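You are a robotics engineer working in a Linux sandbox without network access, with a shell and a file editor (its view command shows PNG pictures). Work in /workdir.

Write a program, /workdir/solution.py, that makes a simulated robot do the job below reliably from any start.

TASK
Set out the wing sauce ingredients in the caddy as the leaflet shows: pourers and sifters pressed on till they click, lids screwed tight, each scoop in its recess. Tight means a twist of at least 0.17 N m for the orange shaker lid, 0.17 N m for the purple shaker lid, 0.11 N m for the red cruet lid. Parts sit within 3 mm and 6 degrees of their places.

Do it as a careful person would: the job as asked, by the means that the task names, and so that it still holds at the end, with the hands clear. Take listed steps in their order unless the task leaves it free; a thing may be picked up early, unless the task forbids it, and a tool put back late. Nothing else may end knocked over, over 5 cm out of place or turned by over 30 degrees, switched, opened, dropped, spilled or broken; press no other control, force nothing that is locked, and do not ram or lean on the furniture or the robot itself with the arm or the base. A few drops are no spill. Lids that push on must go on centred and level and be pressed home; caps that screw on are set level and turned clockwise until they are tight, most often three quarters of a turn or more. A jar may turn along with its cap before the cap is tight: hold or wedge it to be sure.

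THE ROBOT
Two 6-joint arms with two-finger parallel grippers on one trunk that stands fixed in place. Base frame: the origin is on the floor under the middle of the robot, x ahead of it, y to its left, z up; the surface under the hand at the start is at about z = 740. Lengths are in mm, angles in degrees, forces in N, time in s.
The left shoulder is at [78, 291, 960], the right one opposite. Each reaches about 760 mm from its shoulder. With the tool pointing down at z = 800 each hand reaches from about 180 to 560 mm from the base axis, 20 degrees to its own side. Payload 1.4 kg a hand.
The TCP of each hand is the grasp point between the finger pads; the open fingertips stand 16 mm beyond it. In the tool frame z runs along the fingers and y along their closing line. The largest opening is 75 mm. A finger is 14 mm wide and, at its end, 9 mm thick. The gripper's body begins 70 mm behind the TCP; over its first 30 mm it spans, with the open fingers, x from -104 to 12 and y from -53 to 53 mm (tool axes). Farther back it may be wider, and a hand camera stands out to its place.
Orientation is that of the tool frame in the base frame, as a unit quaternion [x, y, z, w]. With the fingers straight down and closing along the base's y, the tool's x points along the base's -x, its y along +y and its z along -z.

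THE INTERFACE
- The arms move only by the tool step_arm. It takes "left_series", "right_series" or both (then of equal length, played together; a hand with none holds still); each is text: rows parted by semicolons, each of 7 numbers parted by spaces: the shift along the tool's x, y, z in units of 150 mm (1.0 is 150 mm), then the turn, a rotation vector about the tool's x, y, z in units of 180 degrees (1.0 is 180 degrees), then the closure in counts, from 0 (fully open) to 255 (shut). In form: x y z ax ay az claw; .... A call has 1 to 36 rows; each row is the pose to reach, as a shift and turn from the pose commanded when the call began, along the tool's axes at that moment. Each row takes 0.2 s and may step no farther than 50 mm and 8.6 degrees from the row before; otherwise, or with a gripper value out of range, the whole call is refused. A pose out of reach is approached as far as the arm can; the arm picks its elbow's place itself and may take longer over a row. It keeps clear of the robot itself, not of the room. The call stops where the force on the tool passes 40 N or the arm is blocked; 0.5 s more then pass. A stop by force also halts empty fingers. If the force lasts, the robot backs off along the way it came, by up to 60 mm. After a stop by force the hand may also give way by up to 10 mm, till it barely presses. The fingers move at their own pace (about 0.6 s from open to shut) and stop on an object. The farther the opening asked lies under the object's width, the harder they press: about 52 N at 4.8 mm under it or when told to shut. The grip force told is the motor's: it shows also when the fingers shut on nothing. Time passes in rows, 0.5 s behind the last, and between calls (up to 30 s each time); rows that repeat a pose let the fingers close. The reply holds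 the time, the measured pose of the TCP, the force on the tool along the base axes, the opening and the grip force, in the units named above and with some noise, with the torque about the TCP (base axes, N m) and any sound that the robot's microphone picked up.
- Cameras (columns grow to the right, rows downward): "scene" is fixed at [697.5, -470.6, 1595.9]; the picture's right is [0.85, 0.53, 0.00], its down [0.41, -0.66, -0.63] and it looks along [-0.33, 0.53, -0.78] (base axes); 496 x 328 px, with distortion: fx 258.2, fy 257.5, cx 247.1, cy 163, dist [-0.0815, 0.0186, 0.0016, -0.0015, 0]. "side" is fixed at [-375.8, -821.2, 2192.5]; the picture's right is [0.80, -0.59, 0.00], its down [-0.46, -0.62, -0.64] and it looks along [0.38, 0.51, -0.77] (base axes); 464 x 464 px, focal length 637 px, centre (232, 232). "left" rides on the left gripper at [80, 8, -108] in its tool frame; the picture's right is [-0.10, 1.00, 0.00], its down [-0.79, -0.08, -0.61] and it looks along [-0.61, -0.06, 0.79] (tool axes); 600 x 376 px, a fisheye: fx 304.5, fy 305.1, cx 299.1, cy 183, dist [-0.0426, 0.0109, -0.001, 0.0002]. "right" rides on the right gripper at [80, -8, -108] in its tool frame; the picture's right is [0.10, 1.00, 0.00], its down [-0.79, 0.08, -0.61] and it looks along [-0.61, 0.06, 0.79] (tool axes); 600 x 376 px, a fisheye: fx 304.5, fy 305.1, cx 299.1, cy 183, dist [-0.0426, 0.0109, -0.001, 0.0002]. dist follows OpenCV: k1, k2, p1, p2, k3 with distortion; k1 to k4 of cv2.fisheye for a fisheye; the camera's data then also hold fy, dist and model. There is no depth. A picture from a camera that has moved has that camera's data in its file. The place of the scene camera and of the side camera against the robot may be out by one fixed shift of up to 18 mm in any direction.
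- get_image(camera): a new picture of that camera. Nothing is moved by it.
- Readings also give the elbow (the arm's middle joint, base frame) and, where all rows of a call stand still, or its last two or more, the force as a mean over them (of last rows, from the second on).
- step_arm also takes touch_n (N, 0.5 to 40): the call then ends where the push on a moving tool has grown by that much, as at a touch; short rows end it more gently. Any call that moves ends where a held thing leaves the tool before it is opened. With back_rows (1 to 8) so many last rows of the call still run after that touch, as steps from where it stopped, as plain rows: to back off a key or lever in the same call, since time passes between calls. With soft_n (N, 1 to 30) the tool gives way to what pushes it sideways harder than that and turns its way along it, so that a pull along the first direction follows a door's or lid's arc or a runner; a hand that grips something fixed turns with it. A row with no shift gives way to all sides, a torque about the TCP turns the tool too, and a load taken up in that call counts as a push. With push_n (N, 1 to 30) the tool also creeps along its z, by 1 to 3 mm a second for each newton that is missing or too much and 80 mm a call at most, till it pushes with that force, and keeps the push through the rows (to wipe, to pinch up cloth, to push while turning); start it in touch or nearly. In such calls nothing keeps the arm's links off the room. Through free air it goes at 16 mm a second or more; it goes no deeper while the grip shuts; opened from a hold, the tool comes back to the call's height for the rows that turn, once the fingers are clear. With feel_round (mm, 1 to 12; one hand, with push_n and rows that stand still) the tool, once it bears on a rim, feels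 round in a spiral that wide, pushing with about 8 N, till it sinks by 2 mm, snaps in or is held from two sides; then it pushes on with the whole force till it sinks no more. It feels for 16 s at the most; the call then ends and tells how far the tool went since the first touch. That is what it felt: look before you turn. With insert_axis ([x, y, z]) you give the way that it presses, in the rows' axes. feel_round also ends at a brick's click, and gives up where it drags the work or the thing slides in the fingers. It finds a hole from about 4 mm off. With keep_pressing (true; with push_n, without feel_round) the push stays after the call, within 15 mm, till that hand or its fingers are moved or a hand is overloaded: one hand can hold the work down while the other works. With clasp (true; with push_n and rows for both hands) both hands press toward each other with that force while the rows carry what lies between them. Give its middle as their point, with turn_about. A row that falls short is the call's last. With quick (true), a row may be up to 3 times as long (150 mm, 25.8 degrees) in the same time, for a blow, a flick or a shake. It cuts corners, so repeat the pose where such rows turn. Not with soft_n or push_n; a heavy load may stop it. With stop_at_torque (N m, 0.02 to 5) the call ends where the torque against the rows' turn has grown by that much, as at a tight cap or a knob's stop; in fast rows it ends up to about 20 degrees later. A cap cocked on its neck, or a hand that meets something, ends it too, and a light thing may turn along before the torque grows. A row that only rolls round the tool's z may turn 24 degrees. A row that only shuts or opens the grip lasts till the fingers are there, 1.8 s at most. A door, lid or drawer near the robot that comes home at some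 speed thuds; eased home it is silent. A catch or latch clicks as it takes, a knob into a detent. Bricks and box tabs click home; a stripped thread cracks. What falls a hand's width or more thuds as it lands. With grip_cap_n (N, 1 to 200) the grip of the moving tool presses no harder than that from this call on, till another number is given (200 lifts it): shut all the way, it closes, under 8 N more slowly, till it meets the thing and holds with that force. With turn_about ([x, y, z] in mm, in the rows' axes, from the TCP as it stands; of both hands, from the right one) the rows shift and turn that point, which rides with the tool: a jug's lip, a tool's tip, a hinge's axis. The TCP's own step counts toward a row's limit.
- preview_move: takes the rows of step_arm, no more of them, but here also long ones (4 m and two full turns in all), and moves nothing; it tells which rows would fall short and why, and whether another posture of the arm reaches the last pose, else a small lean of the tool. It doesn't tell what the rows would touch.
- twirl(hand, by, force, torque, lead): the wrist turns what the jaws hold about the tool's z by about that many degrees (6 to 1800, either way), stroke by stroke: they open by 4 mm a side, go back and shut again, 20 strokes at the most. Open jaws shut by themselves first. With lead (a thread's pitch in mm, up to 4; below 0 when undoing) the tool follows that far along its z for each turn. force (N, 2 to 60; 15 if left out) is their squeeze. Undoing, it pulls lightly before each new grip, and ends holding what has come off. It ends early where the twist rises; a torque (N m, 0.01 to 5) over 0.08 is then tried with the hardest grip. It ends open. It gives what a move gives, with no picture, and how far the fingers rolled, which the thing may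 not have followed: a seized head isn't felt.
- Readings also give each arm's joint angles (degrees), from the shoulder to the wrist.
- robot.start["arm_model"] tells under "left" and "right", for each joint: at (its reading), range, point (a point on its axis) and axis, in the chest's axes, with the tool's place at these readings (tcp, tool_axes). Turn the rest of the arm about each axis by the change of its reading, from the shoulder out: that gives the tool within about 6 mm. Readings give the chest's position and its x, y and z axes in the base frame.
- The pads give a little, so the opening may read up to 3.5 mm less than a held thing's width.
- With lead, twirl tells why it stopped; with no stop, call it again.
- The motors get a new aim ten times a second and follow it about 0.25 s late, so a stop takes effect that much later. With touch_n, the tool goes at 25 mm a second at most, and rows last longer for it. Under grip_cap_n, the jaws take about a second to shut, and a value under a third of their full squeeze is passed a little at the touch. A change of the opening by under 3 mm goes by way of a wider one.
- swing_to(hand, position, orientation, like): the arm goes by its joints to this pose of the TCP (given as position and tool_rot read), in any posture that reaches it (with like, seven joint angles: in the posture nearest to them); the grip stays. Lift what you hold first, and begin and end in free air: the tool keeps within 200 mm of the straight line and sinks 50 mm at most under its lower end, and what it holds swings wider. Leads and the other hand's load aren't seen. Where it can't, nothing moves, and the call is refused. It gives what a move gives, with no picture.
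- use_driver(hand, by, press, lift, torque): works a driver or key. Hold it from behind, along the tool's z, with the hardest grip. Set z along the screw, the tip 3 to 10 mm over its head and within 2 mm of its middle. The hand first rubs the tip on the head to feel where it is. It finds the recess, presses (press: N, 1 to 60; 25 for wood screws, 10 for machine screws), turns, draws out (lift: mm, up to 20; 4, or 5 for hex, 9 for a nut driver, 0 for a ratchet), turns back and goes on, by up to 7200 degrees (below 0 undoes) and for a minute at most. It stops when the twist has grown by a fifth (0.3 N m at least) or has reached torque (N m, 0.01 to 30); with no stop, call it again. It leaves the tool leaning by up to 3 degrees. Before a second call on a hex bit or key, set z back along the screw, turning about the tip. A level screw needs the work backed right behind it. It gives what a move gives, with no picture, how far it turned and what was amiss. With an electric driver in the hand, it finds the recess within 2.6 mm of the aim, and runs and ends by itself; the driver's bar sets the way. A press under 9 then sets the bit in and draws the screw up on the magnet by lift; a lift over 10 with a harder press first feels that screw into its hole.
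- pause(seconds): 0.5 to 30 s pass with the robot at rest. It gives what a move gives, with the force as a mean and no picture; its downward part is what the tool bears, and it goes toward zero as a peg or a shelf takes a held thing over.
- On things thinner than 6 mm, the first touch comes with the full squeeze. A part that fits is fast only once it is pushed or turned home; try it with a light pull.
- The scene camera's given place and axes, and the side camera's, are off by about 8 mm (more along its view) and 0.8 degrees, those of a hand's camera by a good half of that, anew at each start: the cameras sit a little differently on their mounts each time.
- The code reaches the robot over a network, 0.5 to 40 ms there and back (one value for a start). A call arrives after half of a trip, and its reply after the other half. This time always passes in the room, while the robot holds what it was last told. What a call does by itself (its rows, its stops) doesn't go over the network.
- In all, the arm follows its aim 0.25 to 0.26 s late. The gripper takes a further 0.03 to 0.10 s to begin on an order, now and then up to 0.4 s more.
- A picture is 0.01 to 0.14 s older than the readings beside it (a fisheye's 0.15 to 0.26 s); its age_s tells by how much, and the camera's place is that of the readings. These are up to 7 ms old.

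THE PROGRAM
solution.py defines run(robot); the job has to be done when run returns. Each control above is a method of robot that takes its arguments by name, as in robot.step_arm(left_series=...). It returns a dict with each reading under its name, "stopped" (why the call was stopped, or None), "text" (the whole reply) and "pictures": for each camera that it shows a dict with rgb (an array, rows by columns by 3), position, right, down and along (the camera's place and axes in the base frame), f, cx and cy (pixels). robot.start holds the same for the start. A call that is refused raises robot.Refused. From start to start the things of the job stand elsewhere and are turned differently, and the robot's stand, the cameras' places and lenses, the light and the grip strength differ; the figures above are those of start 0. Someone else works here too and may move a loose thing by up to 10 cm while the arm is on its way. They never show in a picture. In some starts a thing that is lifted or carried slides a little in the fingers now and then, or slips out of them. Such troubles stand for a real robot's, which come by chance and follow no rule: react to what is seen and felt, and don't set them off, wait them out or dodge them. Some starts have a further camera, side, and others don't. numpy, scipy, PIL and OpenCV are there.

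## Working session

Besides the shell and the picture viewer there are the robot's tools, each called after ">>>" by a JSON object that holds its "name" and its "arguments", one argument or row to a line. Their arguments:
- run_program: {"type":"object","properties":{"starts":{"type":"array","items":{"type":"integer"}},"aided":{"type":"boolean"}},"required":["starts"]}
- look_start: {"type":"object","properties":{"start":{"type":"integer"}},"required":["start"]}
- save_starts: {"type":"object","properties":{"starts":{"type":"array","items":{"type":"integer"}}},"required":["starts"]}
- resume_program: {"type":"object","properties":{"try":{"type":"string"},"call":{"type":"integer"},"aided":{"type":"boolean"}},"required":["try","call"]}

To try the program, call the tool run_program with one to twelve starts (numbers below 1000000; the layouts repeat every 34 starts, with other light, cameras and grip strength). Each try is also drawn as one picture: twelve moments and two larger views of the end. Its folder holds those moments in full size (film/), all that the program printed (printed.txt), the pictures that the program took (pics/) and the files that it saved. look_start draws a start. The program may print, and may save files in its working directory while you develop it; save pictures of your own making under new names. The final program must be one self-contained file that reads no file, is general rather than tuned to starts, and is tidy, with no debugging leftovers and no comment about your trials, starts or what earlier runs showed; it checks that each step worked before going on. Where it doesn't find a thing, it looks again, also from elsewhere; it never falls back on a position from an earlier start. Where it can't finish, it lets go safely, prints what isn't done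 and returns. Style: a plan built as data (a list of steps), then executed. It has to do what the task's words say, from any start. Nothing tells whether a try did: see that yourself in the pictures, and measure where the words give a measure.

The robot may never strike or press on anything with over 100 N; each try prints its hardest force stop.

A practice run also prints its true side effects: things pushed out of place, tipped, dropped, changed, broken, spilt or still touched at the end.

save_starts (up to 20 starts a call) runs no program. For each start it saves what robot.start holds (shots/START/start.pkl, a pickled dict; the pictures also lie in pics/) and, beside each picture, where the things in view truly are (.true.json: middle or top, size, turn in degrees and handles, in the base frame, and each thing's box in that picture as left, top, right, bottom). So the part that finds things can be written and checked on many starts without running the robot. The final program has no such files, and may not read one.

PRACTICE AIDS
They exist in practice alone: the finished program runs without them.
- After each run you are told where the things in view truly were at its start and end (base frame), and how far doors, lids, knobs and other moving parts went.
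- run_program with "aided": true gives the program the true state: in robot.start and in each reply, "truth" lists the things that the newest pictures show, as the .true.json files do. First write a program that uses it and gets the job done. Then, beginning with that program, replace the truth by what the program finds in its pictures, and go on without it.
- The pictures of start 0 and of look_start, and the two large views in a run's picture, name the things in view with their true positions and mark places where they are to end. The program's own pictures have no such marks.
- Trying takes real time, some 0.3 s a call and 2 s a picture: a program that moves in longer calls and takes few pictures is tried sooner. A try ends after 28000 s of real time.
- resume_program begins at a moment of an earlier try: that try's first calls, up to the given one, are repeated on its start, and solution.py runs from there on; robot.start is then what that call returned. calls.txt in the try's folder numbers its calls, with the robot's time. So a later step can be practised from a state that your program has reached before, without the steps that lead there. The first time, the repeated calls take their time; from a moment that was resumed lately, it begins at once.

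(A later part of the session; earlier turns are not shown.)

```bash
cd /workdir && cat src/06_room.py src/05_planning.py
```

```text
# ---------------------------------------------------------------------------- the room

TABLE_LOW, TABLE_HIGH = np.array([150.0, -540.0]), np.array([810.0, 780.0])
TALLEST = 135.0


def table_points(pitch):
    xs, ys = (np.arange(low, high, pitch) for low, high in zip(TABLE_LOW + pitch / 2, TABLE_HIGH))
    return np.stack(np.meshgrid(xs, ys, TABLE_Z), -1).reshape(-1, 3)


class Room:
    """Where things are. What stands in the caddy is kept in the caddy's frame and moves with it.

    fast names the things that are pressed or screwed on. missed lists the (name, place) pairs where a thing
    was expected in vain, barred the (hand, tool pose) pairs that have led to a setback in the step at hand.
    """

    def __init__(self, calibration):
        self.calibration = calibration
        self.loose, self.seated, self.fast = {}, {}, set()
        self.trays, self.leaflet, self.vacated, self.missed, self.barred = [], None, [], [], []

    @property
    def caddy(self):
        return self.calibration.caddy

    def frames(self, skip=()):
        known = {**self.loose, **{name: self.caddy @ frame for name, frame in self.seated.items()}}
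        return {name: frame for name, frame in known.items() if name not in skip}

    def forget(self, name):
        self.loose.pop(name, None)
        self.seated.pop(name, None)

    def lose(self, name, place):
        if name not in self.fast:
            self.forget(name)
            self.missed.append((name, place))

    def missed_at(self, name):
        return np.reshape([place for other, place in self.missed if other == name], (-1, 3))

    def has_fallen(self, name):
        return name in self.loose and is_fallen(self.loose[name])

    def stack(self, frame):
        """The seated things on one upright with this frame."""
        return [name for name, seat in self.seated.items() if norm((self.caddy @ seat - frame)[:2, 3]) < 15]

    def imagine(self, seats):
        """The room as it will be with these things (name: frame in the caddy) seated too."""
        later = copy(self)
        later.loose = {name: frame for name, frame in self.loose.items() if name not in seats}
        later.seated = {**seats, **self.seated}
        return later

    def floors(self):
        return ([(pose(), Block(3000, 3000, 0, 0, TABLE_Z)), (self.caddy, CADDY_BLOCKS[0])]
                + [(tray, TRAY_FLOOR) for tray in self.trays])

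    def level(self, places):
        """The height of the surface under each place."""
        under = np.concatenate([places[..., :2], np.full(places.shape[:-1] + (1,), TABLE_Z)], -1)
        return np.max([np.where(block.distance(apply(inverse(frame), under)) < 0.01, frame[2, 3] + block.high, 0)
                       for frame, block in self.floors()], 0)

    def stand(self, kind, frame):
        """A measured pose, set on the surface under it. Only a scoop or a fallen thing may lie aslant."""
        yaw, pitch = np.degrees(np.arctan2([frame[1, 0], frame[2, 1]], [frame[0, 0], frame[2, 2]]))
        height = self.level(apply(frame, 0.3 * kind.top * UP)) + (kind.righting.width / 2 if is_fallen(frame) else 0)
        return pose(rz(yaw) @ rx(pitch if is_fallen(frame) or kind.family == "scoop" else 0), [*frame[:2, 3], height])

    def put(self, name, frame):
        self.forget(name)
        self.loose[name] = self.stand(KINDS[name], frame)

    def card(self):
        """The leaflet; while it is not found, all the room that it may take."""
        foot, width = (shift(560, 0, TABLE_Z), 3000) if self.leaflet is None else (self.leaflet, CARD_WIDTH + 8)
        return foot @ pose(ry(CARD_LEAN)), Block(200, width, 0, -100, CARD_HEIGHT + 5, x=98)

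    def things(self, skip=()):
        return [(frame, block) for name, frame in self.frames(skip).items() for block in KINDS[name].solids]

    def rims(self):
        return [(tray, TRAY_RIM) for tray in self.trays]

    def walls(self, skip=()):
        """All that stands up from the floors."""
        return self.rims() + [self.card(), (self.caddy, CADDY_BLOCKS[1])] + self.things(skip)

    def obstacles(self, skip=()):
        return self.floors() + self.walls(skip)

    def overhead(self):
        """Obstacles for an arm that can't be sure where things stand."""
        return self.walls() + [(pose(), Block(3000, 3000, 0, 0, TABLE_Z + TALLEST))]

    def may_hold(self, places, on_caddy):
        """Whether a loose thing is to be looked for at these places: not behind the leaflet, nor in a recess."""
        card, block = self.card()
        allowed = (block.distance(apply(inverse(card), places)) > 4) | (self.leaflet is None)
        for block in RECESSES if on_caddy else CADDY_BLOCKS:
            allowed &= block.distance(apply(inverse(self.caddy), places)) > (0 if on_caddy else 4)
        return allowed

    def cover(self, shot, skip=(), more=()):
        """Tells which points (camera's frame) lie behind something."""
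        blocks = self.things(skip) + list(more) + [(pose(), PLATE)]

        def hidden(points):
            points, covered = apply(shot.camera, points), np.zeros(len(points), bool)
            for frame, block in blocks:
                back = inverse(frame)
                covered |= block.crosses(apply(back, shot.camera[:3, 3]), apply(back, points), 1.0)
            return covered
        return hidden


# ---------------------------------------------------------------------------- finding things

FOUND, LIKELY, SURE = 0.42, 0.54, 0.64


def bamboo_colour(shots, caddy):
    """The deck's colour in one camera's pictures, where it has no glare."""
    deck = apply(caddy, [[x, y, DECK_Z] for x in range(-70, 150, 15) for y in (-70, -55, -40)])
    colours = np.vstack([sample(shot.rgb, shot.pixels(deck))[shot.quality(deck) > 0] for shot in shots])
    order = np.argsort(colours[:, 2] / colours[:, 0])
    return colours[order[len(order) // 10:len(order) // 2]].mean(0)


def likeness(kind, colours, bamboo):
    """How like the thing's colour these are, from 0 to 1; glare may pale it."""
    best = 0
    for glare in (0.0, 0.15, 0.4):
        miss = np.log(np.maximum((colours + 8) / (bamboo + 8), 0.01) / (np.exp(kind.colour) + glare * np.array([1, 1.3, 2])))
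        light = miss.mean(-1, keepdims=True)
        best = np.maximum(best, (1 - 0.6 * glare) / (1 + ((miss - light) ** 2).sum(-1) / 0.12 + light[..., 0] ** 2 / 0.7))
    return best


def window(shot, pitch, least):
    """A raster over the part of the table that a picture shows well."""
    points = table_points(30)
    shown = points[shot.quality(points) > least, :2]
    return Grid(shown.min(0) - 30, shown.max(0) + 30, pitch) if len(shown) else None


def distinct(hints, apart, count):
    """The best supported places among (score, frame) hints from several pictures."""
    chosen, places = [], np.array([frame[:2, 3] for _, frame in hints]).reshape(-1, 2)
    scores = np.array([score for score, _ in hints])
    backing = [score + 0.3 * np.sort(scores[norm(places - place) < apart])[-4:].sum() for score, place in zip(scores, places)]
    for index in np.argsort(backing)[::-1]:
        if all(norm(places[index] - frame[:2, 3]) > apart for frame in chosen) and len(chosen) < count:
            chosen.append(hints[index][1])
    return chosen


def examine(model, points, frame, sigma, shots, judge=lambda shot, frame: 1.0):
    """How well the pictures that show a place best bear out a model there, and the pose they give it."""
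    views = sorted(((shot.quality(apply(frame, points)).mean(), k) for k, shot in enumerate(shots)), reverse=True)
    results = []
    for quality, index in views[:4]:
        shot = shots[index]
        if len(results) == 2 and max(results[0][0], results[1][0]) < 0.3:
            break
        if quality > max(0.15, 0.4 * views[0][0]):
            fit = locate(shot, model, inverse(shot.camera) @ frame, sigma)
            found = shot.camera @ fit.frame
            results.append((fit.support * min(1, 2 * fit.seen) * judge(shot, found), quality, found))
    if not results:
        return 0.0, frame
    merits, qualities, frames = (np.array(column) for column in zip(*results))
    weights = qualities * (merits + 0.01) ** 3
    return (0.6 * merits.max() + 0.4 * merits @ qualities / (qualities.sum() + 0.1),
            frame @ from_twist(weights @ twist(inverse(frame) @ frames) / weights.sum()))


def find_furniture(room, shots):
    """Finds the two trays and the leaflet."""
    for model, height, yaws, count in ((tray_edges, 12, np.arange(0, 180, 4), 2), (leaflet_edges, 0, np.arange(-20, 21, 2), 1)):
        edges, grid = model(1000 * UP), Grid(TABLE_LOW - 60, TABLE_HIGH + 60, 4.0)
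        off_caddy = CADDY_BLOCKS[0].distance(apply(inverse(room.caddy), np.dstack([grid.xy, np.full(grid.shape, TABLE_Z)]))) > 20
        off_caddy &= (count == 2) | (grid.xy[..., 0] > room.caddy[0, 3] + 100)
        hints = [hint for shot in shots
                 for hint in sweep(shot, edges[edges.places[:, 2] == height], grid, TABLE_Z, yaws, 1.2, 3, off_caddy)]
        sigma = np.array([7, 7 if count == 2 else 25, 3, 0.4, 0.4, 2])
        results = [examine(model, edges.places[edges.places[:, 2] < 100], frame, sigma, shots)
                   for frame in distinct(hints, 30, 8)]
        found = []
        for merit, frame in sorted(results, key=lambda result: -result[0]):
            if merit > 0.55 and len(found) < count and all(norm(frame[:2, 3] - other[:2, 3]) > 200 for other in found):
                found.append(on_table(frame))
        if count == 2:
            room.trays = found
        elif found:
            room.leaflet = found[0]


def hints_of(kind, shot, room, on_caddy, fallen=False):
    """Places in one picture with the thing's colour and its rims."""
    grid, body = window(shot, 1.6, 0.3), kind.drawn[0][0]
    if grid is None:
        return []
    height = kind.righting.width / 2 if fallen else body.high
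    colours = cv2.GaussianBlur(grid.view(shot, TABLE_Z + 3 + height)[0], (0, 0), body.width / 14)[::2, ::2]
    cells = np.dstack([grid.xy[::2, ::2], np.full(colours.shape[:2], TABLE_Z)])
    quality = shot.quality(cells.reshape(-1, 3) + [0, 0, kind.top / 2]).reshape(cells.shape[:2])
    favour = likeness(kind, colours, shot.bamboo) * room.may_hold(cells, on_caddy) * np.minimum(quality / 0.4, 1)
    favour = cv2.resize(favour, grid.shape[::-1])
    if fallen:
        hints = sweep(shot, kind.lying_outline(), grid, TABLE_Z + 3, np.arange(0, 360, 10), 1.0, 3, favour)
        return [(score, frame @ kind.lying) for score, frame in hints]
    yaws = np.arange(0, 90, 15) if kind.period == 90 else [0]
    return sweep(shot, kind.rims(len(yaws) == 1), grid, TABLE_Z + 3, yaws, 0.6, 3, favour)


def merit_at(kind, frame, shots):
    """How well the pictures bear out a thing at about this frame, in edges and colour; and the pose they give it."""
    body, fallen = kind.drawn[0][0], is_fallen(frame)
    points = np.vstack([block.outline(6)[0] for block, _, _, _ in kind.drawn])
    patch = disc(0.65 * body.width, 0, (body.low + body.high) / 2 if fallen else body.high).outline(16)[0]

    def judge(shot, found):
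        colour = np.median(sample(shot.rgb, shot.pixels(apply(found, patch))), 0)
        return np.sqrt(likeness(kind, colour, shot.bamboo))
    sigma = [5, 5, 3, 3.0 if kind.family == "scoop" else 0.4, 0.4, 4 if kind.period else 0.01]
    return examine(kind.edges, points, frame, np.array([6, 3, 7, 3, 6, 0.01] if fallen else sigma), shots, judge)


def weigh_up(kind, hint, shots, room):
    """The merit of a hint, and the pose that the pictures give the thing there."""
    frame = room.stand(kind, hint)
    frames = [frame]
    if kind.period and not is_fallen(frame):
        extent = 110 * kind.period / 360 + 20
        grid = Grid(frame[:2, 3] - extent, frame[:2, 3] + extent, 1.6)
        near = np.exp(-norm(grid.xy - frame[:2, 3]) ** 2 / 200)
        best = sorted(shots, key=lambda shot: -shot.quality(apply(frame, kind.drawn[0][0].outline(6)[0])).mean())[:3]
        turns = [hint for shot in best for hint in
                 sweep(shot, kind.rims(False), grid, frame[2, 3], np.arange(0, kind.period, 5), 1.0, 1, near)]
        frames = [frame] if kind.period == 90 or not turns else []
        for _, turned in sorted(turns, key=lambda hint: -hint[0]):
            if len(frames) < 2 and all(abs(wrap(yaw_of(turned) - yaw_of(other), kind.period)) > 10 for other in frames):
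                frames.append(turned)
    return max((merit_at(kind, frame, shots) for frame in frames), key=lambda found: found[0])


def leads_on(kind, shots, room, on_caddy, fallen=False):
    """Yields (merit, frame) where the pictures seem to show a thing and no other one is known to be."""
    hints = [hint for shot in shots for hint in hints_of(kind, shot, room, on_caddy, fallen)]
    for hint in distinct(hints, 14, 6):
        merit, frame = weigh_up(kind, hint, shots, room)
        frame = room.stand(kind, frame)
        heart = apply(frame, 5 * UP)
        if merit > FOUND and all(block.distance(apply(inverse(at), heart)) > 4 for at, block in room.things()):
            yield merit, frame


def find_things(room, names, shots):
    """Enters those of these things into the room that the pictures show, no two at one place."""
    leads, places = [], []
    for row, name in enumerate(names):
        kind = KINDS[name]
        for merit, frame in leads_on(kind, shots, room, False):
            column = next((k for k, place in enumerate(places) if norm(place - frame[:3, 3]) < 22), len(places))
            places[column:column + 1] = [frame[:3, 3]]
            leads.append((merit, row, column, frame))
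            if merit > SURE - 0.08 * (kind.family == "bottle") and kind.family != "scoop":
                break
    merits, frames = np.zeros((len(names), len(places))), {}
    for merit, row, column, frame in sorted(leads, key=lambda lead: lead[0]):
        merits[row, column], frames[row, column] = merit - FOUND / 2, frame
    for row, column in zip(*linear_sum_assignment(merits, maximize=True)):
        if (row, column) in frames:
            room.put(names[row], frames[row, column])


def fresh_leads(room, name, shots):
    """Leads on a lost thing, standing or fallen; each earlier miss at a place counts against it."""
    kind = KINDS[name]
    leads = list(leads_on(kind, shots, room, True))
    if kind.righting and max([merit for merit, _ in leads] + [0]) < SURE:
        leads += leads_on(kind, shots, room, True, fallen=True)
    return [(merit - 0.08 * (norm((room.missed_at(name) - frame[:3, 3])[:, :2]) < 15).sum(), frame)
            for merit, frame in leads]


def find_on_seat(room, name, seat, shots):
    """Enters a thing that was lost by its seat (caddy's frame), if the pictures show it there; tells whether."""
    misses = norm((room.missed_at(name) - apply(room.caddy, seat[:3, 3]))[:, :2]) < 30
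    if misses[-1:].any() and misses.sum() < 3:
        merit, frame = merit_at(KINDS[name], room.caddy @ seat, shots)
        if merit > FOUND:
            room.seated[name] = inverse(room.caddy) @ frame
    return name in room.seated
# ---------------------------------------------------------------------------- planning

# The hand as balls (x, y, z, radius) in the tool's frame; a finger's y counts from its pad.
TIP_BALLS = np.array([[x, 4.5, z, 4.5] for z in (11.3, 4) for x in (2.5, -4)])
FINGER_BALLS = np.vstack([TIP_BALLS] + [[[x, y, z, radius] for x in xs] for xs, y, z, radius in (
    ((-31.5,), 2.5, 3, 2.5), ((-31.5, -23, -14), 9.5, 3, 2.5), ((-28, -17), 5.7, -1, 5.7), ((-28, -13, 1.5), 6, -9, 6),
    ((-49.5, -38, 2.5), 4, -20.5, 4), ((-49.5, -37, -24, -11, 2.5), 15, -20.5, 4.5),
    ((-76, -62, 1.5), 5, -37, 5), ((-76, -60, -45, -30, -14, 1.5), 20, -37, 5.5), ((-86, -66, -45, -24, -4), 13, -55, 12))])
BODY_BALLS = np.array([[x, y, -79, 15] for x in (-2, -30, -60, -90) for y in (-40, -13, 13, 40)]
                      + [[x, y, -75, 5] for x in (7, -99) for y in (-48, 48)]
                      + [[-44, 0, z, 31] for z in (-115, -150, -180)] + [[x, 0, -122, 11] for x in (15, 35, 55)]
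                      + [[87, y, -118, 19] for y in (-8, 8)])
NO_LOAD = np.zeros((0, 4))
PLATE = Block(400, 900, 0, PLATE_Z - 69, PLATE_Z, x=PLATE_X - 200)
ROBOT_BLOCKS = (PLATE, disc(90, 0, 1700), disc(134, PLATE_Z, 1020, x=60, y=300), disc(134, PLATE_Z, 1020, x=60, y=-300))
PLAN_LOW, PLAN_HIGH = JOINT_LOW + [8, 8, 26, 7, 10, 8], JOINT_HIGH - [8, 8, 17, 7, 10, 8]


def hand_balls(opening, more=NO_LOAD):
    finger = np.vstack([FINGER_BALLS, more]) + [0, opening / 2, 0, 0]
    return np.vstack([finger, finger * [1, -1, 1, 1], BODY_BALLS])


def block_balls(blocks, frame):
    """Balls that fill out a thing's blocks."""
    balls = []
    for block in blocks:
        radius = min(block.width, block.depth, block.high - block.low) / 2
        spans = (block.width, block.depth, block.high - block.low)
        ticks = [np.linspace(-1, 1, 1 + int(np.ceil((span - 2 * radius) / 16))) * (span / 2 - radius) for span in spans]
        places = np.stack(np.meshgrid(*ticks), -1).reshape(-1, 3) + [block.x, block.y, (block.low + block.high) / 2]
        balls.append(np.c_[apply(frame, places), np.full(len(places), radius)])
    return np.vstack(balls)


def reach_margin(calibration, hand, tools):
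    """Degrees between the joints and their limits; negative where a pose is out of reach."""
    q = calibration.readings(hand, tools)
    return np.minimum(q - PLAN_LOW, PLAN_HIGH - q).min(-1)


def clearance(hand, tools, balls, obstacles, far=40.0):
    """For each pose, the least distance from the arm to the obstacles, (frame, block) each."""
    shape, tools = tools.shape[:-2], tools.reshape(-1, 4, 4)
    q = joints_for(hand, tools)
    elbow, wrist, cuff = np.moveaxis(forward(hand, q)[1][:, 1:], 1, 0)
    motor = cuff + 62 * (rz(-SIDE[hand] * q[:, 0]) @ ry(q[:, 1:4].sum(1) - 180))[:, :, 0]
    limbs = np.stack([motor, wrist, 0.7 * wrist + 0.3 * elbow, 0.4 * wrist + 0.6 * elbow], 1)
    places = np.concatenate([apply(tools, balls[:, :3]), limbs], 1)
    radii, least = np.r_[balls[:, 3], 40, 40, 36, 36], np.full(len(tools), far)
    lowest = (places[..., 2] - radii).min(1)
    for frame, block in obstacles:
        back = inverse(frame)
        near = block.distance(apply(back, tools[:, :3, 3])) < 330
        if frame[2, 2] > 0.99:
            near &= lowest < frame[2, 3] + block.high + far
        if near.any():
            least[near] = np.minimum(least[near], (block.distance(apply(back, places[near])) - radii).min(1))
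    return least.reshape(shape)


def body_clearance(calibration, hand, tools, opening, load=NO_LOAD):
    """The arm's distance from the robot's body, reckoned as its guard does: by the readings."""
    read = forward(hand, calibration.readings(hand, tools))[0]
    return clearance(hand, read, np.vstack([hand_balls(opening), load]), [(pose(), block) for block in ROBOT_BLOCKS])


def heading_of(tools):
    return np.degrees(np.arctan2(-tools[..., 0, 1], tools[..., 1, 1]))


def stance_of(hand, tools):
    """Tool poses as place, heading (from the arm's own bearing) and tilt."""
    heading, place = heading_of(tools), tools[..., :3, 3]
    tilt = np.degrees(np.arctan2((tools[..., :3, 2] * rz(heading)[..., 0]).sum(-1), -tools[..., 2, 2]))
    return np.concatenate([place, np.stack([wrap(heading - bearing(hand, place)), tilt], -1)], -1)


def tools_of(hand, stances):
    return tool_pose(stances[..., :3], stances[..., 3] + bearing(hand, stances[..., :3]), stances[..., 4])


class Roadmap:
    """Stances drawn by chance between two tool poses, for finding a free way from one to the other.

    gaps gives three margins for each of many poses: from the room, the robot's body and the joints' limits.
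    The bolder the map (0, 1, 2), the farther it strays and the closer it passes things.
    """
    SCALE = np.array([1, 1, 0.6, 1.5, 2.0])

    def __init__(self, hand, tools, gaps, keep_tilt, boldness):
        self.hand, self.gaps, self.margin, self.verdicts = hand, gaps, 15 - 5 * boldness, {}
        self.ends = ends = stance_of(hand, tools)
        self.slants = twist(inverse(tools_of(hand, ends)) @ tools)
        self.at_ends = gaps(tools)[:, None] - [1 + boldness ** 3, 1 + boldness]
        rng, count = np.random.default_rng(boldness), 260 * (1 + 2 * boldness)
        spread = np.array([90, 90, 60, 35, 0 if keep_tilt else 18]) * rng.uniform(0.1, 1.3 + boldness / 2, (count, 1))
        part = np.clip(rng.uniform(-0.2 * boldness, 1 + 0.2 * boldness, (count, 1)), 0, 1)
        loose = ends[0] + part * (ends[1] - ends[0]) + [0, 0, 50, 0, 0] + spread * rng.standard_normal((count, 5))
        nodes = np.vstack([ends + [0, 0, rise, 0, 0] for rise in (25, 50, 85, 120, 160)] + [loose])
        self.nodes = np.vstack([ends, nodes[self.free(nodes)][:110 + 40 * boldness]])

    def tools(self, stances):
        """The poses for these stances; near the ends they take on the slant of the closing line there."""
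        from_ends = norm((stances[:, None] - self.ends) * self.SCALE) + 1e-6
        shares = np.maximum(1 - from_ends / 150, 0) * from_ends[:, ::-1] / from_ends.sum(1, keepdims=True)
        return tools_of(self.hand, stances) @ from_twist(shares @ self.slants)

    def free(self, stances):
        from_ends, tools = norm((stances[:, None] - self.ends) * [1, 1, 0.3, 1.5, 2.0]), self.tools(stances)
        needed = np.minimum(self.margin, (self.at_ends + 0.2 * from_ends).min(-1))
        return (self.gaps(tools) > needed).all(0)

    def leg(self, first, second):
        start, end = self.nodes[[first, second]]
        return np.linspace(start, end, 2 + int(norm((end - start) * self.SCALE) / 8))[1:]

    def is_open(self, *pair):
        if pair not in self.verdicts:
            self.verdicts[pair] = self.free(self.leg(*pair)).all()
        return self.verdicts[pair]

    def straightened(self, way):
        corners = [0]
        while corners[-1] != 1:
            corners.append(next(node for node in way[::-1] if self.is_open(corners[-1], node)))
        return self.tools(np.vstack([self.leg(*pair) for pair in zip(corners, corners[1:])]))

    def route(self):
        """Tool poses on a free way; None without one."""
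        costs, way = (norm((self.nodes[:, None] - self.nodes) * self.SCALE) + 25) ** 1.5, [0, 1]
        for _ in range(500):
            blocked = next((pair for pair in zip(way, way[1:]) if not self.is_open(*pair)), None)
            if blocked is None:
                return self.straightened(way)
            costs[blocked] = costs[blocked[::-1]] = np.inf
            lengths, before = dijkstra(costs, indices=1, return_predecessors=True)
            if not np.isfinite(lengths[0]):
                break
            way = [0]
            while way[-1] != 1:
                way.append(before[way[-1]])
        return None
```

```bash
cd /workdir && cat src/07_crew.py src/04_arm.py
```

```text
# ---------------------------------------------------------------------------- moving and looking

CADDY_CORNERS = np.array([[x, y, DECK_Z] for x in (-150, 0, 150) for y in (-100, 100)], float)
GLIMPSE = 0.12
VIEW_NOISE = np.diag(np.square([0.5, 0.5, 0.5, 0.1, 0.1, 0.1]))


class Crew:
    """The two arms, of which one works while the other waits aside, and what they know of the room."""

    def __init__(self, robot):
        self.calibration = Calibration()
        self.room = Room(self.calibration)
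        self.arms = {hand: Arm(robot, hand, self.calibration) for hand in SIDE}
        self.rng = np.random.default_rng(0)
        self.parked, self.surveyed, self.bamboo = set(), False, {}
        self.arm, self.held, self.goal, self.caddy_lost = self.arms["right"], None, None, False

    def gaps(self, obstacles, tools):
        """For each pose, how far the hand and its load are from the obstacles, the robot's body and its limits."""
        arm = self.arm
        opening = max(arm.opening, 75 * (1 - arm.closure / 255))
        load = block_balls(self.held.kind.solids, self.held.frame) if self.held else NO_LOAD
        return np.array([clearance(arm.hand, tools, np.vstack([hand_balls(opening), load]), obstacles),
                         body_clearance(self.calibration, arm.hand, tools, opening, load),
                         15 + 2 * reach_margin(self.calibration, arm.hand, tools)])

    def go(self, tool, high=False):
        """Takes the hand, with what it carries, to a pose by a free way; if high, over all that may stand about."""
        arm, filled = self.arm, self.held is not None and self.held.kind.family == "bottle"
        gaps = partial(self.gaps, self.room.overhead() if high or not self.surveyed else self.room.obstacles())
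        self.goal = arm.hand, tool
        for boldness in range(3) if reach_margin(self.calibration, arm.hand, tool) > -7 else ():
            way = Roadmap(arm.hand, np.array([arm.tool, tool]), gaps, filled, boldness).route()
            if way is not None:
                self.parked.discard(arm.hand)
                return arm.move(way, 140 if filled else 200)
        raise Setback("there is no free way")

    def back_off(self):
        """Takes the hand a short straight way clear of what it may have touched."""
        arm, obstacles = self.arm, self.room.obstacles()
        home = unit((shoulder(arm.hand) - arm.tool[:3, 3]) * [1, 1, 0])
        for way in (40 * UP, 20 * UP, 30 * UP + 20 * home, (25, 0, 30), 25 * home, (30, 0, 0)):
            tools = np.concatenate([[arm.tool], between(arm.tool, shift(*way) @ arm.tool, 8)])
            margins = self.gaps(obstacles, tools)
            if (margins > np.minimum(margins[:, :1] - 2, 8)).all():
                with suppress(Setback):
                    arm.move(tools[1:], 60)
                    break
        arm.moved = False

    def check_hold(self):
        if self.held is not None and abs(self.arm.opening - self.held.width) > 4:
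            raise Setback("it slipped out of the fingers")

    def park(self, hand):
        if hand not in self.parked:
            self.arm, heading = self.arms[hand], 63 * SIDE[hand]
            self.go(tool_pose(shoulder(hand) + rz(heading) @ [250, 0, 40], heading, 0))
            self.parked.add(hand)

    def use(self, hand):
        for other in SIDE:
            if other != hand:
                self.park(other)
        self.arm = self.arms[hand]
        return self.arm

    def viewpoints(self):
        """Poses high over the table, drawn by chance, and where each puts the camera."""
        hand = self.arm.hand
        stances = self.rng.uniform([170, -130, 890, -85, -25], [620, 680, 1120, 85, 45], (2500, 5))
        tools = tools_of(hand, stances * [1, SIDE[hand], 1, 1, 1])
        tools = tools[reach_margin(self.calibration, hand, tools) > 4]
        tools = tools[clearance(hand, tools, hand_balls(75), self.room.overhead()) > 30]
        tools = tools[body_clearance(self.calibration, hand, tools, 75) > 25]
        return tools, tools @ self.calibration.mount[hand]

    def look_from(self, tool):
        """A picture from this pose, or from as far as the hand gets."""
        self.arm.closure = 0
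        try:
            self.go(tool, high=self.arm.tool[2, 3] > TABLE_Z + TALLEST + 30)
        except Setback:
            self.back_off()
        return self.arm.look()

    def see_caddy(self, shot, hidden=None):
        """Corrects the calibration by the caddy in a picture; gives the fit if it shows."""
        view, covariance = self.calibration.expect(shot)
        fit = locate(shot, caddy_edges, view, covariance + VIEW_NOISE, hidden)
        shot.caddy_absent = fit.seen > 0.3 and fit.support < 0.4
        if fit.support < 0.56 or fit.seen < 0.08 or fit.surprise > 5:
            return None
        self.calibration.update(shot, fit)
        shot.camera = self.calibration.camera(shot.hand, shot.joints, shot.play)
        return fit

    def calibrate(self, sightings):
        """Looks at the caddy from postures that differ widely, and adds what it sees to the sightings."""
        arm, (tools, cameras) = self.arm, self.viewpoints()
        joints, shots, count = joints_for(arm.hand, tools), [], 0
        middle = table_points(60)[norm(table_points(60)[:, :2] - [420, 110]) < 260]
        while count < 6:
            if len(shots) == 14:
                raise Setback("the caddy is not in sight")
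            shown = arm.lens.quality(apply(self.room.caddy, CADDY_CORNERS) if sightings else middle, cameras)
            shown = np.minimum(shown, 0.7).mean(1)
            novelty = np.min([norm((joints - shot.joints) * [2, 1, 1, 1, 1, 0.7]) for shot in shots] or [shown], 0)
            shot = self.look_from(tools[np.argmax(novelty * (shown > 0.85 * shown.max()))])
            shots.append(shot)
            fit = (count >= 2 and self.see_caddy(shot)) or find_caddy(shot)
            if fit is not None:
                count += 1
                sightings.append((shot, fit))
                self.calibration.start_over(sightings)
        self.calibration.mount[arm.hand] = find_mount(shots)
        cover_gripper(arm.lens, self.calibration.mount[arm.hand])
        self.bring_up_to_date(shots)
        self.bamboo[arm.hand] = bamboo_colour(shots, self.room.caddy)
        return shots

    def bring_up_to_date(self, shots):
        for shot in shots:
            shot.camera = self.calibration.camera(shot.hand, shot.joints, shot.play)
            shot.bamboo = self.bamboo.get(shot.hand)
            cover_gripper(shot, self.calibration.mount[shot.hand])

    def scan(self, hand, points, shots, most):
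        """Takes more pictures with a hand, till each of the points shows well in two."""
        arm, (tools, cameras) = self.use(hand), self.viewpoints()
        shown, chosen = np.minimum(arm.lens.quality(points, cameras), 0.7), []
        best = np.sort([np.zeros(len(points))] * 2 + [np.minimum(shot.quality(points), 0.7) for shot in shots], 0)[-2:]
        for _ in range(most):
            gains = (np.maximum(np.sqrt(shown) - np.sqrt(best[1]), 0) + 0.4 * np.maximum(shown - best[0], 0)).mean(1)
            if chosen and gains.max() < 0.015:
                break
            chosen.append(gains.argmax())
            best = np.sort(np.vstack([best, shown[chosen[-1]]]), 0)[-2:]
        more = [self.look_from(tools[k]) for k in sorted(chosen, key=lambda k: SIDE[hand] * tools[k, 1, 3])]
        self.bring_up_to_date(more)
        return more

    def open_table(self, hand, beyond=0):
        """Points on a hand's half of the table round the caddy, but not on it."""
        points = table_points(30)
        ahead, aside = (points - self.room.caddy[:3, 3])[:, :2].T * [[1], [SIDE[hand]]]
        off_caddy = CADDY_BLOCKS[0].distance(apply(inverse(self.room.caddy), points)) > 0
        return points[off_caddy & (np.abs(ahead - 45) < 265 + beyond) & (aside > -30) & (aside < 530 + beyond)]

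    def survey(self):
        """Calibrates both arms and finds all that stands on the table."""
        sightings, shots = [], []
        for hand in ("right", "left"):
            self.use(hand)
            shots += self.calibrate(sightings)
            self.bring_up_to_date(shots)
            shots += self.scan(hand, self.open_table(hand), shots, 6)
        find_furniture(self.room, shots)
        find_things(self.room, list(KINDS), shots)
        for hand in ("left", "right") * 2:
            missing = [name for name in KINDS if name not in self.room.loose]
            if missing or len(self.room.trays) < 2 or self.room.leaflet is None:
                more = self.scan(hand, self.open_table(hand, 100), [], 5)
                shots = shots[-20:] + more
                if len(self.room.trays) < 2 or self.room.leaflet is None:
                    find_furniture(self.room, shots)
                find_things(self.room, missing, more)
        self.surveyed = True

    def search(self, name, seat):
        """Looks for a thing anew: round where it was last missed, on its seat if that is near, then all over."""
        room, points, hands, tours, leads = self.room, table_points(25), list(SIDE), [], []
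        for last in room.missed_at(name)[-1:]:
            hands.sort(key=lambda hand: norm(shoulder(hand) - last))
            tours = [(hands[0], points[norm((points - last)[:, :2]) < far], 3) for far in (130, 250)]
        for hand, area, most in tours + [(hand, self.open_table(hand, 100), 6) for hand in hands]:
            shots = self.scan(hand, area, [], most)
            leads = sorted(leads + fresh_leads(room, name, shots), key=lambda lead: -lead[0])
            if leads and leads[0][0] > LIKELY:
                break
            if find_on_seat(room, name, seat, shots):
                return
        if not leads:
            raise Impasse("it is nowhere in sight")
        room.put(name, leads[0][1])

    def cover(self, shot, name=""):
        """What hides the thing of this name in a picture; without a name, what hides the caddy."""
        more = [(raised(self.room.caddy, -1.5), block) for block in CADDY_BLOCKS] + self.room.rims() if name else []
        if self.held is not None and self.held.kind.name != name:
            more += [(self.arm.tool @ self.held.frame, block) for block in self.held.kind.solids]
        return self.room.cover(shot, [name], more)

    def look(self):
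        """A picture by the hand at work, with the calibration corrected by the caddy in it."""
        shot = self.arm.look()
        hidden = self.cover(shot)
        if self.see_caddy(shot, hidden) is None and shot.quality(apply(self.room.caddy, CADDY_CORNERS)).max() > 0.3:
            before = self.calibration.covariance
            self.calibration.loosen(6, 2)
            if self.see_caddy(shot, hidden) is None:
                self.calibration.covariance = before
                if shot.caddy_absent and not self.caddy_lost:
                    self.caddy_lost = True
                    raise Setback("the caddy does not show where it should be")
        return shot

    def refind_caddy(self):
        """Looks at the caddy from above, wherever it has gone."""
        tools, cameras = self.viewpoints()
        shown = np.minimum(self.arm.lens.quality(apply(self.room.caddy, 1.4 * CADDY_CORNERS), cameras), 0.7).mean(1)
        for tool in tools[np.argsort(-shown)[:20:5]]:
            shot = self.look_from(tool)
            fit = self.see_caddy(shot, self.cover(shot))
            if fit is None and (fit := find_caddy(shot)) is not None:
                found = shot.camera @ fit.frame
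                self.calibration.state[-3:] = *found[:2, 3], yaw_of(found)
                self.calibration.loosen(20, 5)
                fit = self.see_caddy(shot, self.cover(shot))
            if fit is not None:
                self.caddy_lost = False
                return
        raise Setback("the caddy is not in sight")

    def see(self, shot, track, base, doubt=None, turns=(0,)):
        return track.see(shot, base, self.cover(shot, track.kind.name), doubt, turns)


class Track:
    """A thing's pose in some frame of reference, refined picture by picture.

    A doubt holds four deviations: sideways, upward, in lean and in yaw.
    """
    depth_noise, proof = 0.008, 0.08

    def __init__(self, name, frame, doubt):
        self.kind, self.frame, self.fallen = KINDS[name], frame, is_fallen(frame)
        self.covariance, self.shown, self.support = self.spread(doubt), 0.0, 0.0

    def spread(self, doubt):
        sideways, upward, lean, yaw = doubt
        if self.fallen:
            return np.diag(np.square([sideways, upward, sideways, lean, yaw, 0.01]))
        return np.diag(np.square([sideways, sideways, upward, lean, lean, yaw if self.kind.period else 0.01]))

    def see(self, shot, base, hidden, doubt=None, turns=(0,)):
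        """Tells whether the picture shows the thing.

        With a doubt or a covariance, it may have moved by that much, after one of the turns. That
        is believed only where the picture clearly speaks for it.
        """
        view = inverse(shot.camera) @ base @ self.frame
        prior, slack = self.covariance + self.spread((0.3, 0.3, 0.1, 0.2)), self.spread((0.6, 0.6, 0.1, 0.5))
        fit = unmoved = locate(shot, self.kind.edges, view, prior + slack, hidden)
        if doubt is not None:
            wide, points = doubt if np.ndim(doubt) == 2 else self.spread(doubt), self.kind.rims(False).places
            for turned in turns:
                other = locate(shot, self.kind.edges, view @ pose(rz(turned)), prior + wide, hidden)
                other = locate(shot, self.kind.edges, other.frame, 0.1 * wide + slack, hidden)
                apart = norm(shot.project(apply(other.frame, points)) - shot.project(apply(unmoved.frame, points)))
                if other.support > max(fit.support, unmoved.support + self.proof) and apart.mean() > 1.5:
                    fit = other
            prior = prior if fit is unmoved else prior + wide
        self.shown, self.support = fit.seen, fit.support
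        if fit.support < max(0.48, 0.62 - 0.6 * fit.seen) or fit.seen < GLIMPSE:
            return False
        ray = np.r_[inverse(fit.frame)[:3, 3], 0, 0, 0]
        noise = np.linalg.inv(fit.information / 2 + np.eye(6) / 400) + self.depth_noise ** 2 * np.outer(ray, ray)
        gain = prior @ np.linalg.inv(prior + noise)
        self.frame = self.frame @ from_twist(gain @ twist(inverse(view) @ fit.frame))
        self.covariance = prior - gain @ prior
        self.covariance = (self.covariance + self.covariance.T) / 2
        return True


class Held(Track):
    """A thing between the fingers, kept in the tool's frame. Its size says little about its distance."""
    depth_noise, proof = 0.03, 0.12

    def __init__(self, track, arm, hold, was_loose):
        super().__init__(track.kind.name, track.frame, (0.5, 0.3, 0.3, 2))
        self.origin, self.was_loose = track.frame, was_loose
        self.width, self.opening, self.rise = arm.opening, hold.opening, hold.rise
        self.frame, self.covariance = inverse(arm.tool) @ track.frame, self.covariance + track.covariance
        self.frame[1, 3] -= apply(self.frame, hold.point)[1]

    def sliding(self):
        """How the thing may slide between the pads, as a covariance."""
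        tool = inverse(self.frame)
        (x, y, z), pivot = tool[:3, :3].T, apply(tool, GRIP_POINT)
        ways = np.array([np.r_[x, 0, 0, 0], np.r_[z, 0, 0, 0], np.r_[np.radians(1) * np.cross(pivot, y), y]])
        return 25 * ways.T @ ways
# ---------------------------------------------------------------------------- arms

CALL_ROWS = 36
STIFFNESS = np.radians([80.0, 80.0, 80.0, 10.0, 10.0, 10.0])
FRICTION = np.array([0.13, 0.28, 0.22, 0.16, 0.16, 0.16])
GRIP_POINT = np.array([0.0, 0.0, 9.0])


class Setback(Exception):
    """Something did not go as planned."""


class Impasse(Setback):
    """A setback that another try is unlikely to mend."""


class Arm:
    """Moves one arm. Poses are true ones: the calibration turns them into readings and back.

    The joints are soft springs, so the commands lead them by what friction, the load and any
    wanted push ask for.
    """

    def __init__(self, robot, hand, calibration):
        self.robot, self.hand, self.calibration = robot, hand, calibration
        self.closure, self.weight, self.heard, self.stop, self.moved = 0, 0.0, "", None, False
        self.play, self.joints = np.zeros(6), None
        self.read(robot.start)
        self.command = self.joints
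        self.lens = Shot(robot.start["pictures"][hand], hand)
        cover_gripper(self.lens, nominal_mount(hand))

    def read(self, reply):
        hand = self.hand
        reading = pose(Rotation.from_quat(reply[hand + "_tool_rot"]).as_matrix(), reply[hand + "_position"])
        self.opening = reply[hand + "_width"]
        self.force = np.array(reply.get(hand + "_mean force", reply[hand + "_contact_force"]), float)
        self.moment = np.array(reply[hand + "_moment"], float)
        self.heard += str(reply.get("heard", ""))
        self.pass_through(joints_for(hand, reading))

    def pass_through(self, joints):
        """Keeps track of the side of its play on which each gear lies."""
        if self.joints is not None:
            self.play = np.clip(self.play + (joints - self.joints) / 0.25, -1, 1)
        self.joints = joints

    @property
    def tool(self):
        return self.calibration.tool(self.hand, self.joints, self.play)

    @property
    def push(self):
        """How hard the tool, or what it holds, bears down."""
        return self.force[2] + self.weight

    def joints_at(self, tools):
        joints = self.calibration.readings(self.hand, tools)
        for _ in range(2):
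            play = np.clip(self.play + (joints - self.joints) / 0.25, -1, 1)
            joints = self.calibration.readings(self.hand, tools, joints, play)
        if not ((joints > JOINT_LOW + [0, 0, 17, 0, 0, 0]) & (joints < JOINT_HIGH)).all():
            raise Setback("a pose is out of reach")
        return joints

    def lead(self, joints, push=0.0):
        """The lead that carries the load and bears down by push."""
        tools = forward(self.hand, joints[..., None, :] + np.vstack([np.zeros(6), 1e-3 * np.eye(6)]))[0]
        heights = apply(tools, GRIP_POINT)[..., 2] / 1000
        return (heights[..., 1:] - heights[..., :1]) * (self.weight - push) / np.radians(1e-3) / STIFFNESS

    def send(self, rows):
        """Runs through rows of joint commands; tells whether all of them were run."""
        rows = np.clip(rows, JOINT_LOW, JOINT_HIGH)
        for first in range(0, len(rows), CALL_ROWS):
            part = rows[first:first + CALL_ROWS]
            steps = twist(inverse(forward(self.hand, self.command)[0]) @ forward(self.hand, part)[0])
            series = "; ".join(" ".join(f"{v:.6f}" for v in step / np.repeat([150, 180], 3)) + f" {self.closure}"
                               for step in steps)
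            try:
                reply = self.robot.step_arm(**{self.hand + "_series": series})
            except self.robot.Refused as refusal:
                raise Setback(str(refusal)) from refusal
            short = [key for key in reply if key.startswith(self.hand + " hand out")]
            self.stop = reply["stopped"] or (short[0] if short else None)
            self.read(reply)
            self.command, self.moved = part[-1], True
            if self.stop:
                self.command = self.joints + (0 if "measured" in self.stop else self.lead(self.joints))
                return False
        return True

    def pace(self, rows, speed, start):
        """Rows along a way through the joints: at most speed mm a second, eased at both ends."""
        rows = np.vstack([start, rows])
        tools = forward(self.hand, rows)[0]
        steps = twist(inverse(tools[:-1]) @ tools[1:])
        turning = min(7.0, 1.5 + speed / 25)
        lengths = np.max([norm(steps[:, :3]) / (0.2 * speed), norm(steps[:, 3:]) / turning,
                          np.abs(np.diff(rows, axis=0)).max(1) / 10], 0)
        way = np.r_[0, np.cumsum(lengths + 1e-6)]
        count = int(np.ceil(way[-1] + min(2, way[-1])))
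        shares = np.minimum(np.minimum(np.arange(1, count + 1), np.arange(count, 0, -1)), 3)
        marks = way[-1] * np.cumsum(shares) / shares.sum()
        return np.stack([np.interp(marks, way, column) for column in rows.T], -1)

    def drive(self, way, speed, push=0.0, rest=0):
        """Takes the joints along a way; push is reached during its first rows."""
        way = self.pace(way, speed, self.joints)
        rub, rubs = np.zeros(6), []
        for step in np.diff(np.vstack([self.joints, way]), axis=0):
            rub = np.clip(rub + step / 0.08, -1, 1)
            rubs.append(rub)
        leads, before = self.lead(way, push), self.command - self.joints
        blend = np.minimum(np.arange(1, len(way) + 1) / min(len(way), 3), 1)[:, None]
        rows = np.vstack([self.command, way + before + blend * (leads - before) + FRICTION * rubs])
        tools = forward(self.hand, rows)[0]
        strides = twist(inverse(tools[:-1]) @ tools[1:])
        counts = np.ceil(np.maximum(norm(strides[:, :3]) / 46, norm(strides[:, 3:]) / 8) + 1e-9).astype(int)
        rows = np.vstack([np.linspace(a, b, n + 1)[1:] for a, b, n in zip(rows, rows[1:], counts)] + [rows[-1]] * rest)
        play = self.play
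        whole = self.send(rows)
        if whole and len(way) > 8:
            for step in np.diff(way, axis=0):
                play = np.clip(play + step / 0.25, -1, 1)
            self.play = play
        return whole

    def move(self, tools, speed=200.0):
        """Through free air; learns from where the arm came to rest."""
        way = self.joints_at(tools)
        if not self.drive(way, speed, rest=2):
            raise Setback(self.stop)
        miss = self.joints - way[-1]
        off = forward(self.hand, self.joints)[0][:3, 3] - forward(self.hand, way[-1])[0][:3, 3]
        pressed = (self.force + self.weight * UP) @ unit(off)
        if abs(self.push) > 5 or (norm(off) > 6 and pressed > 4):
            raise Setback("the hand met something")
        self.command = self.command + np.clip(miss - 0.65 * np.clip(miss, -0.4, 0.4), -1.5, 1.5)

    def slide(self, tool, speed=80.0):
        self.move(between(self.tool, tool, 8), speed)

    def bear(self, tool, push, speed=30.0):
        """Toward a pose at which the tool is to bear on something."""
        return self.drive(self.joints_at(between(self.tool, tool, 4)), speed, push, rest=3)

    def settle(self, tool, within=0.8, point=GRIP_POINT, tries=6):
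        """Comes to a pose; what counts is how far a point of the tool's frame is off, sideways above all."""
        for _ in range(tries):
            if norm((apply(self.tool, point) - apply(tool, point)) * [1, 1, 0.6]) < within:
                break
            self.slide(tool, 50)

    def stir(self, tool, pivot, radius, swing, push):
        """Rubs round a pose in a widening spiral, swinging about an upright, so that a part finds its hole."""
        count = np.arange(1, 37)
        growth = (0.25 + 0.75 * count / 32) * (count <= 32)
        circles = rotate(rz(45 * count), [radius, 0, 0]) * growth[:, None]
        turns = rz(swing * growth * np.sin(count * np.pi / 6.4))
        way = self.joints_at(pose(turns, pivot + circles) @ shift(*-pivot) @ tool)
        self.send(way + self.lead(way, push))

    def strength(self):
        """The hardest push that the wrist can give here before the arm counts as blocked."""
        return 11.0 / np.abs(self.lead(self.joints, self.weight + 1.0)[3:5]).max()

    def aim_fingers(self, width):
        """The fingers go to this opening with the next move."""
        self.closure = int(np.clip(round(255 * (1 - width / 75)), 0, 255))

    def grip(self, width):
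        self.aim_fingers(width)
        self.send(np.tile(self.command, (4, 1)))

    def grasp(self, width):
        """Shuts the fingers; tells whether they stop on something of this width."""
        self.grip(0)
        return -5 < self.opening - width < 2.5

    def come_to_rest(self):
        for _ in range(4):
            before = self.tool
            self.read(self.robot.pause(seconds=0.5))
            if norm(twist(inverse(before) @ self.tool)) < 1.0:
                break

    def look(self):
        self.come_to_rest()
        shot = Shot(self.robot.get_image(camera=self.hand)["pictures"][self.hand], self.hand, self.opening)
        self.pass_through(shot.joints)
        shot.play = self.play
        shot.camera = self.calibration.camera(self.hand, shot.joints, shot.play)
        cover_gripper(shot, self.calibration.mount[self.hand])
        return shot
```

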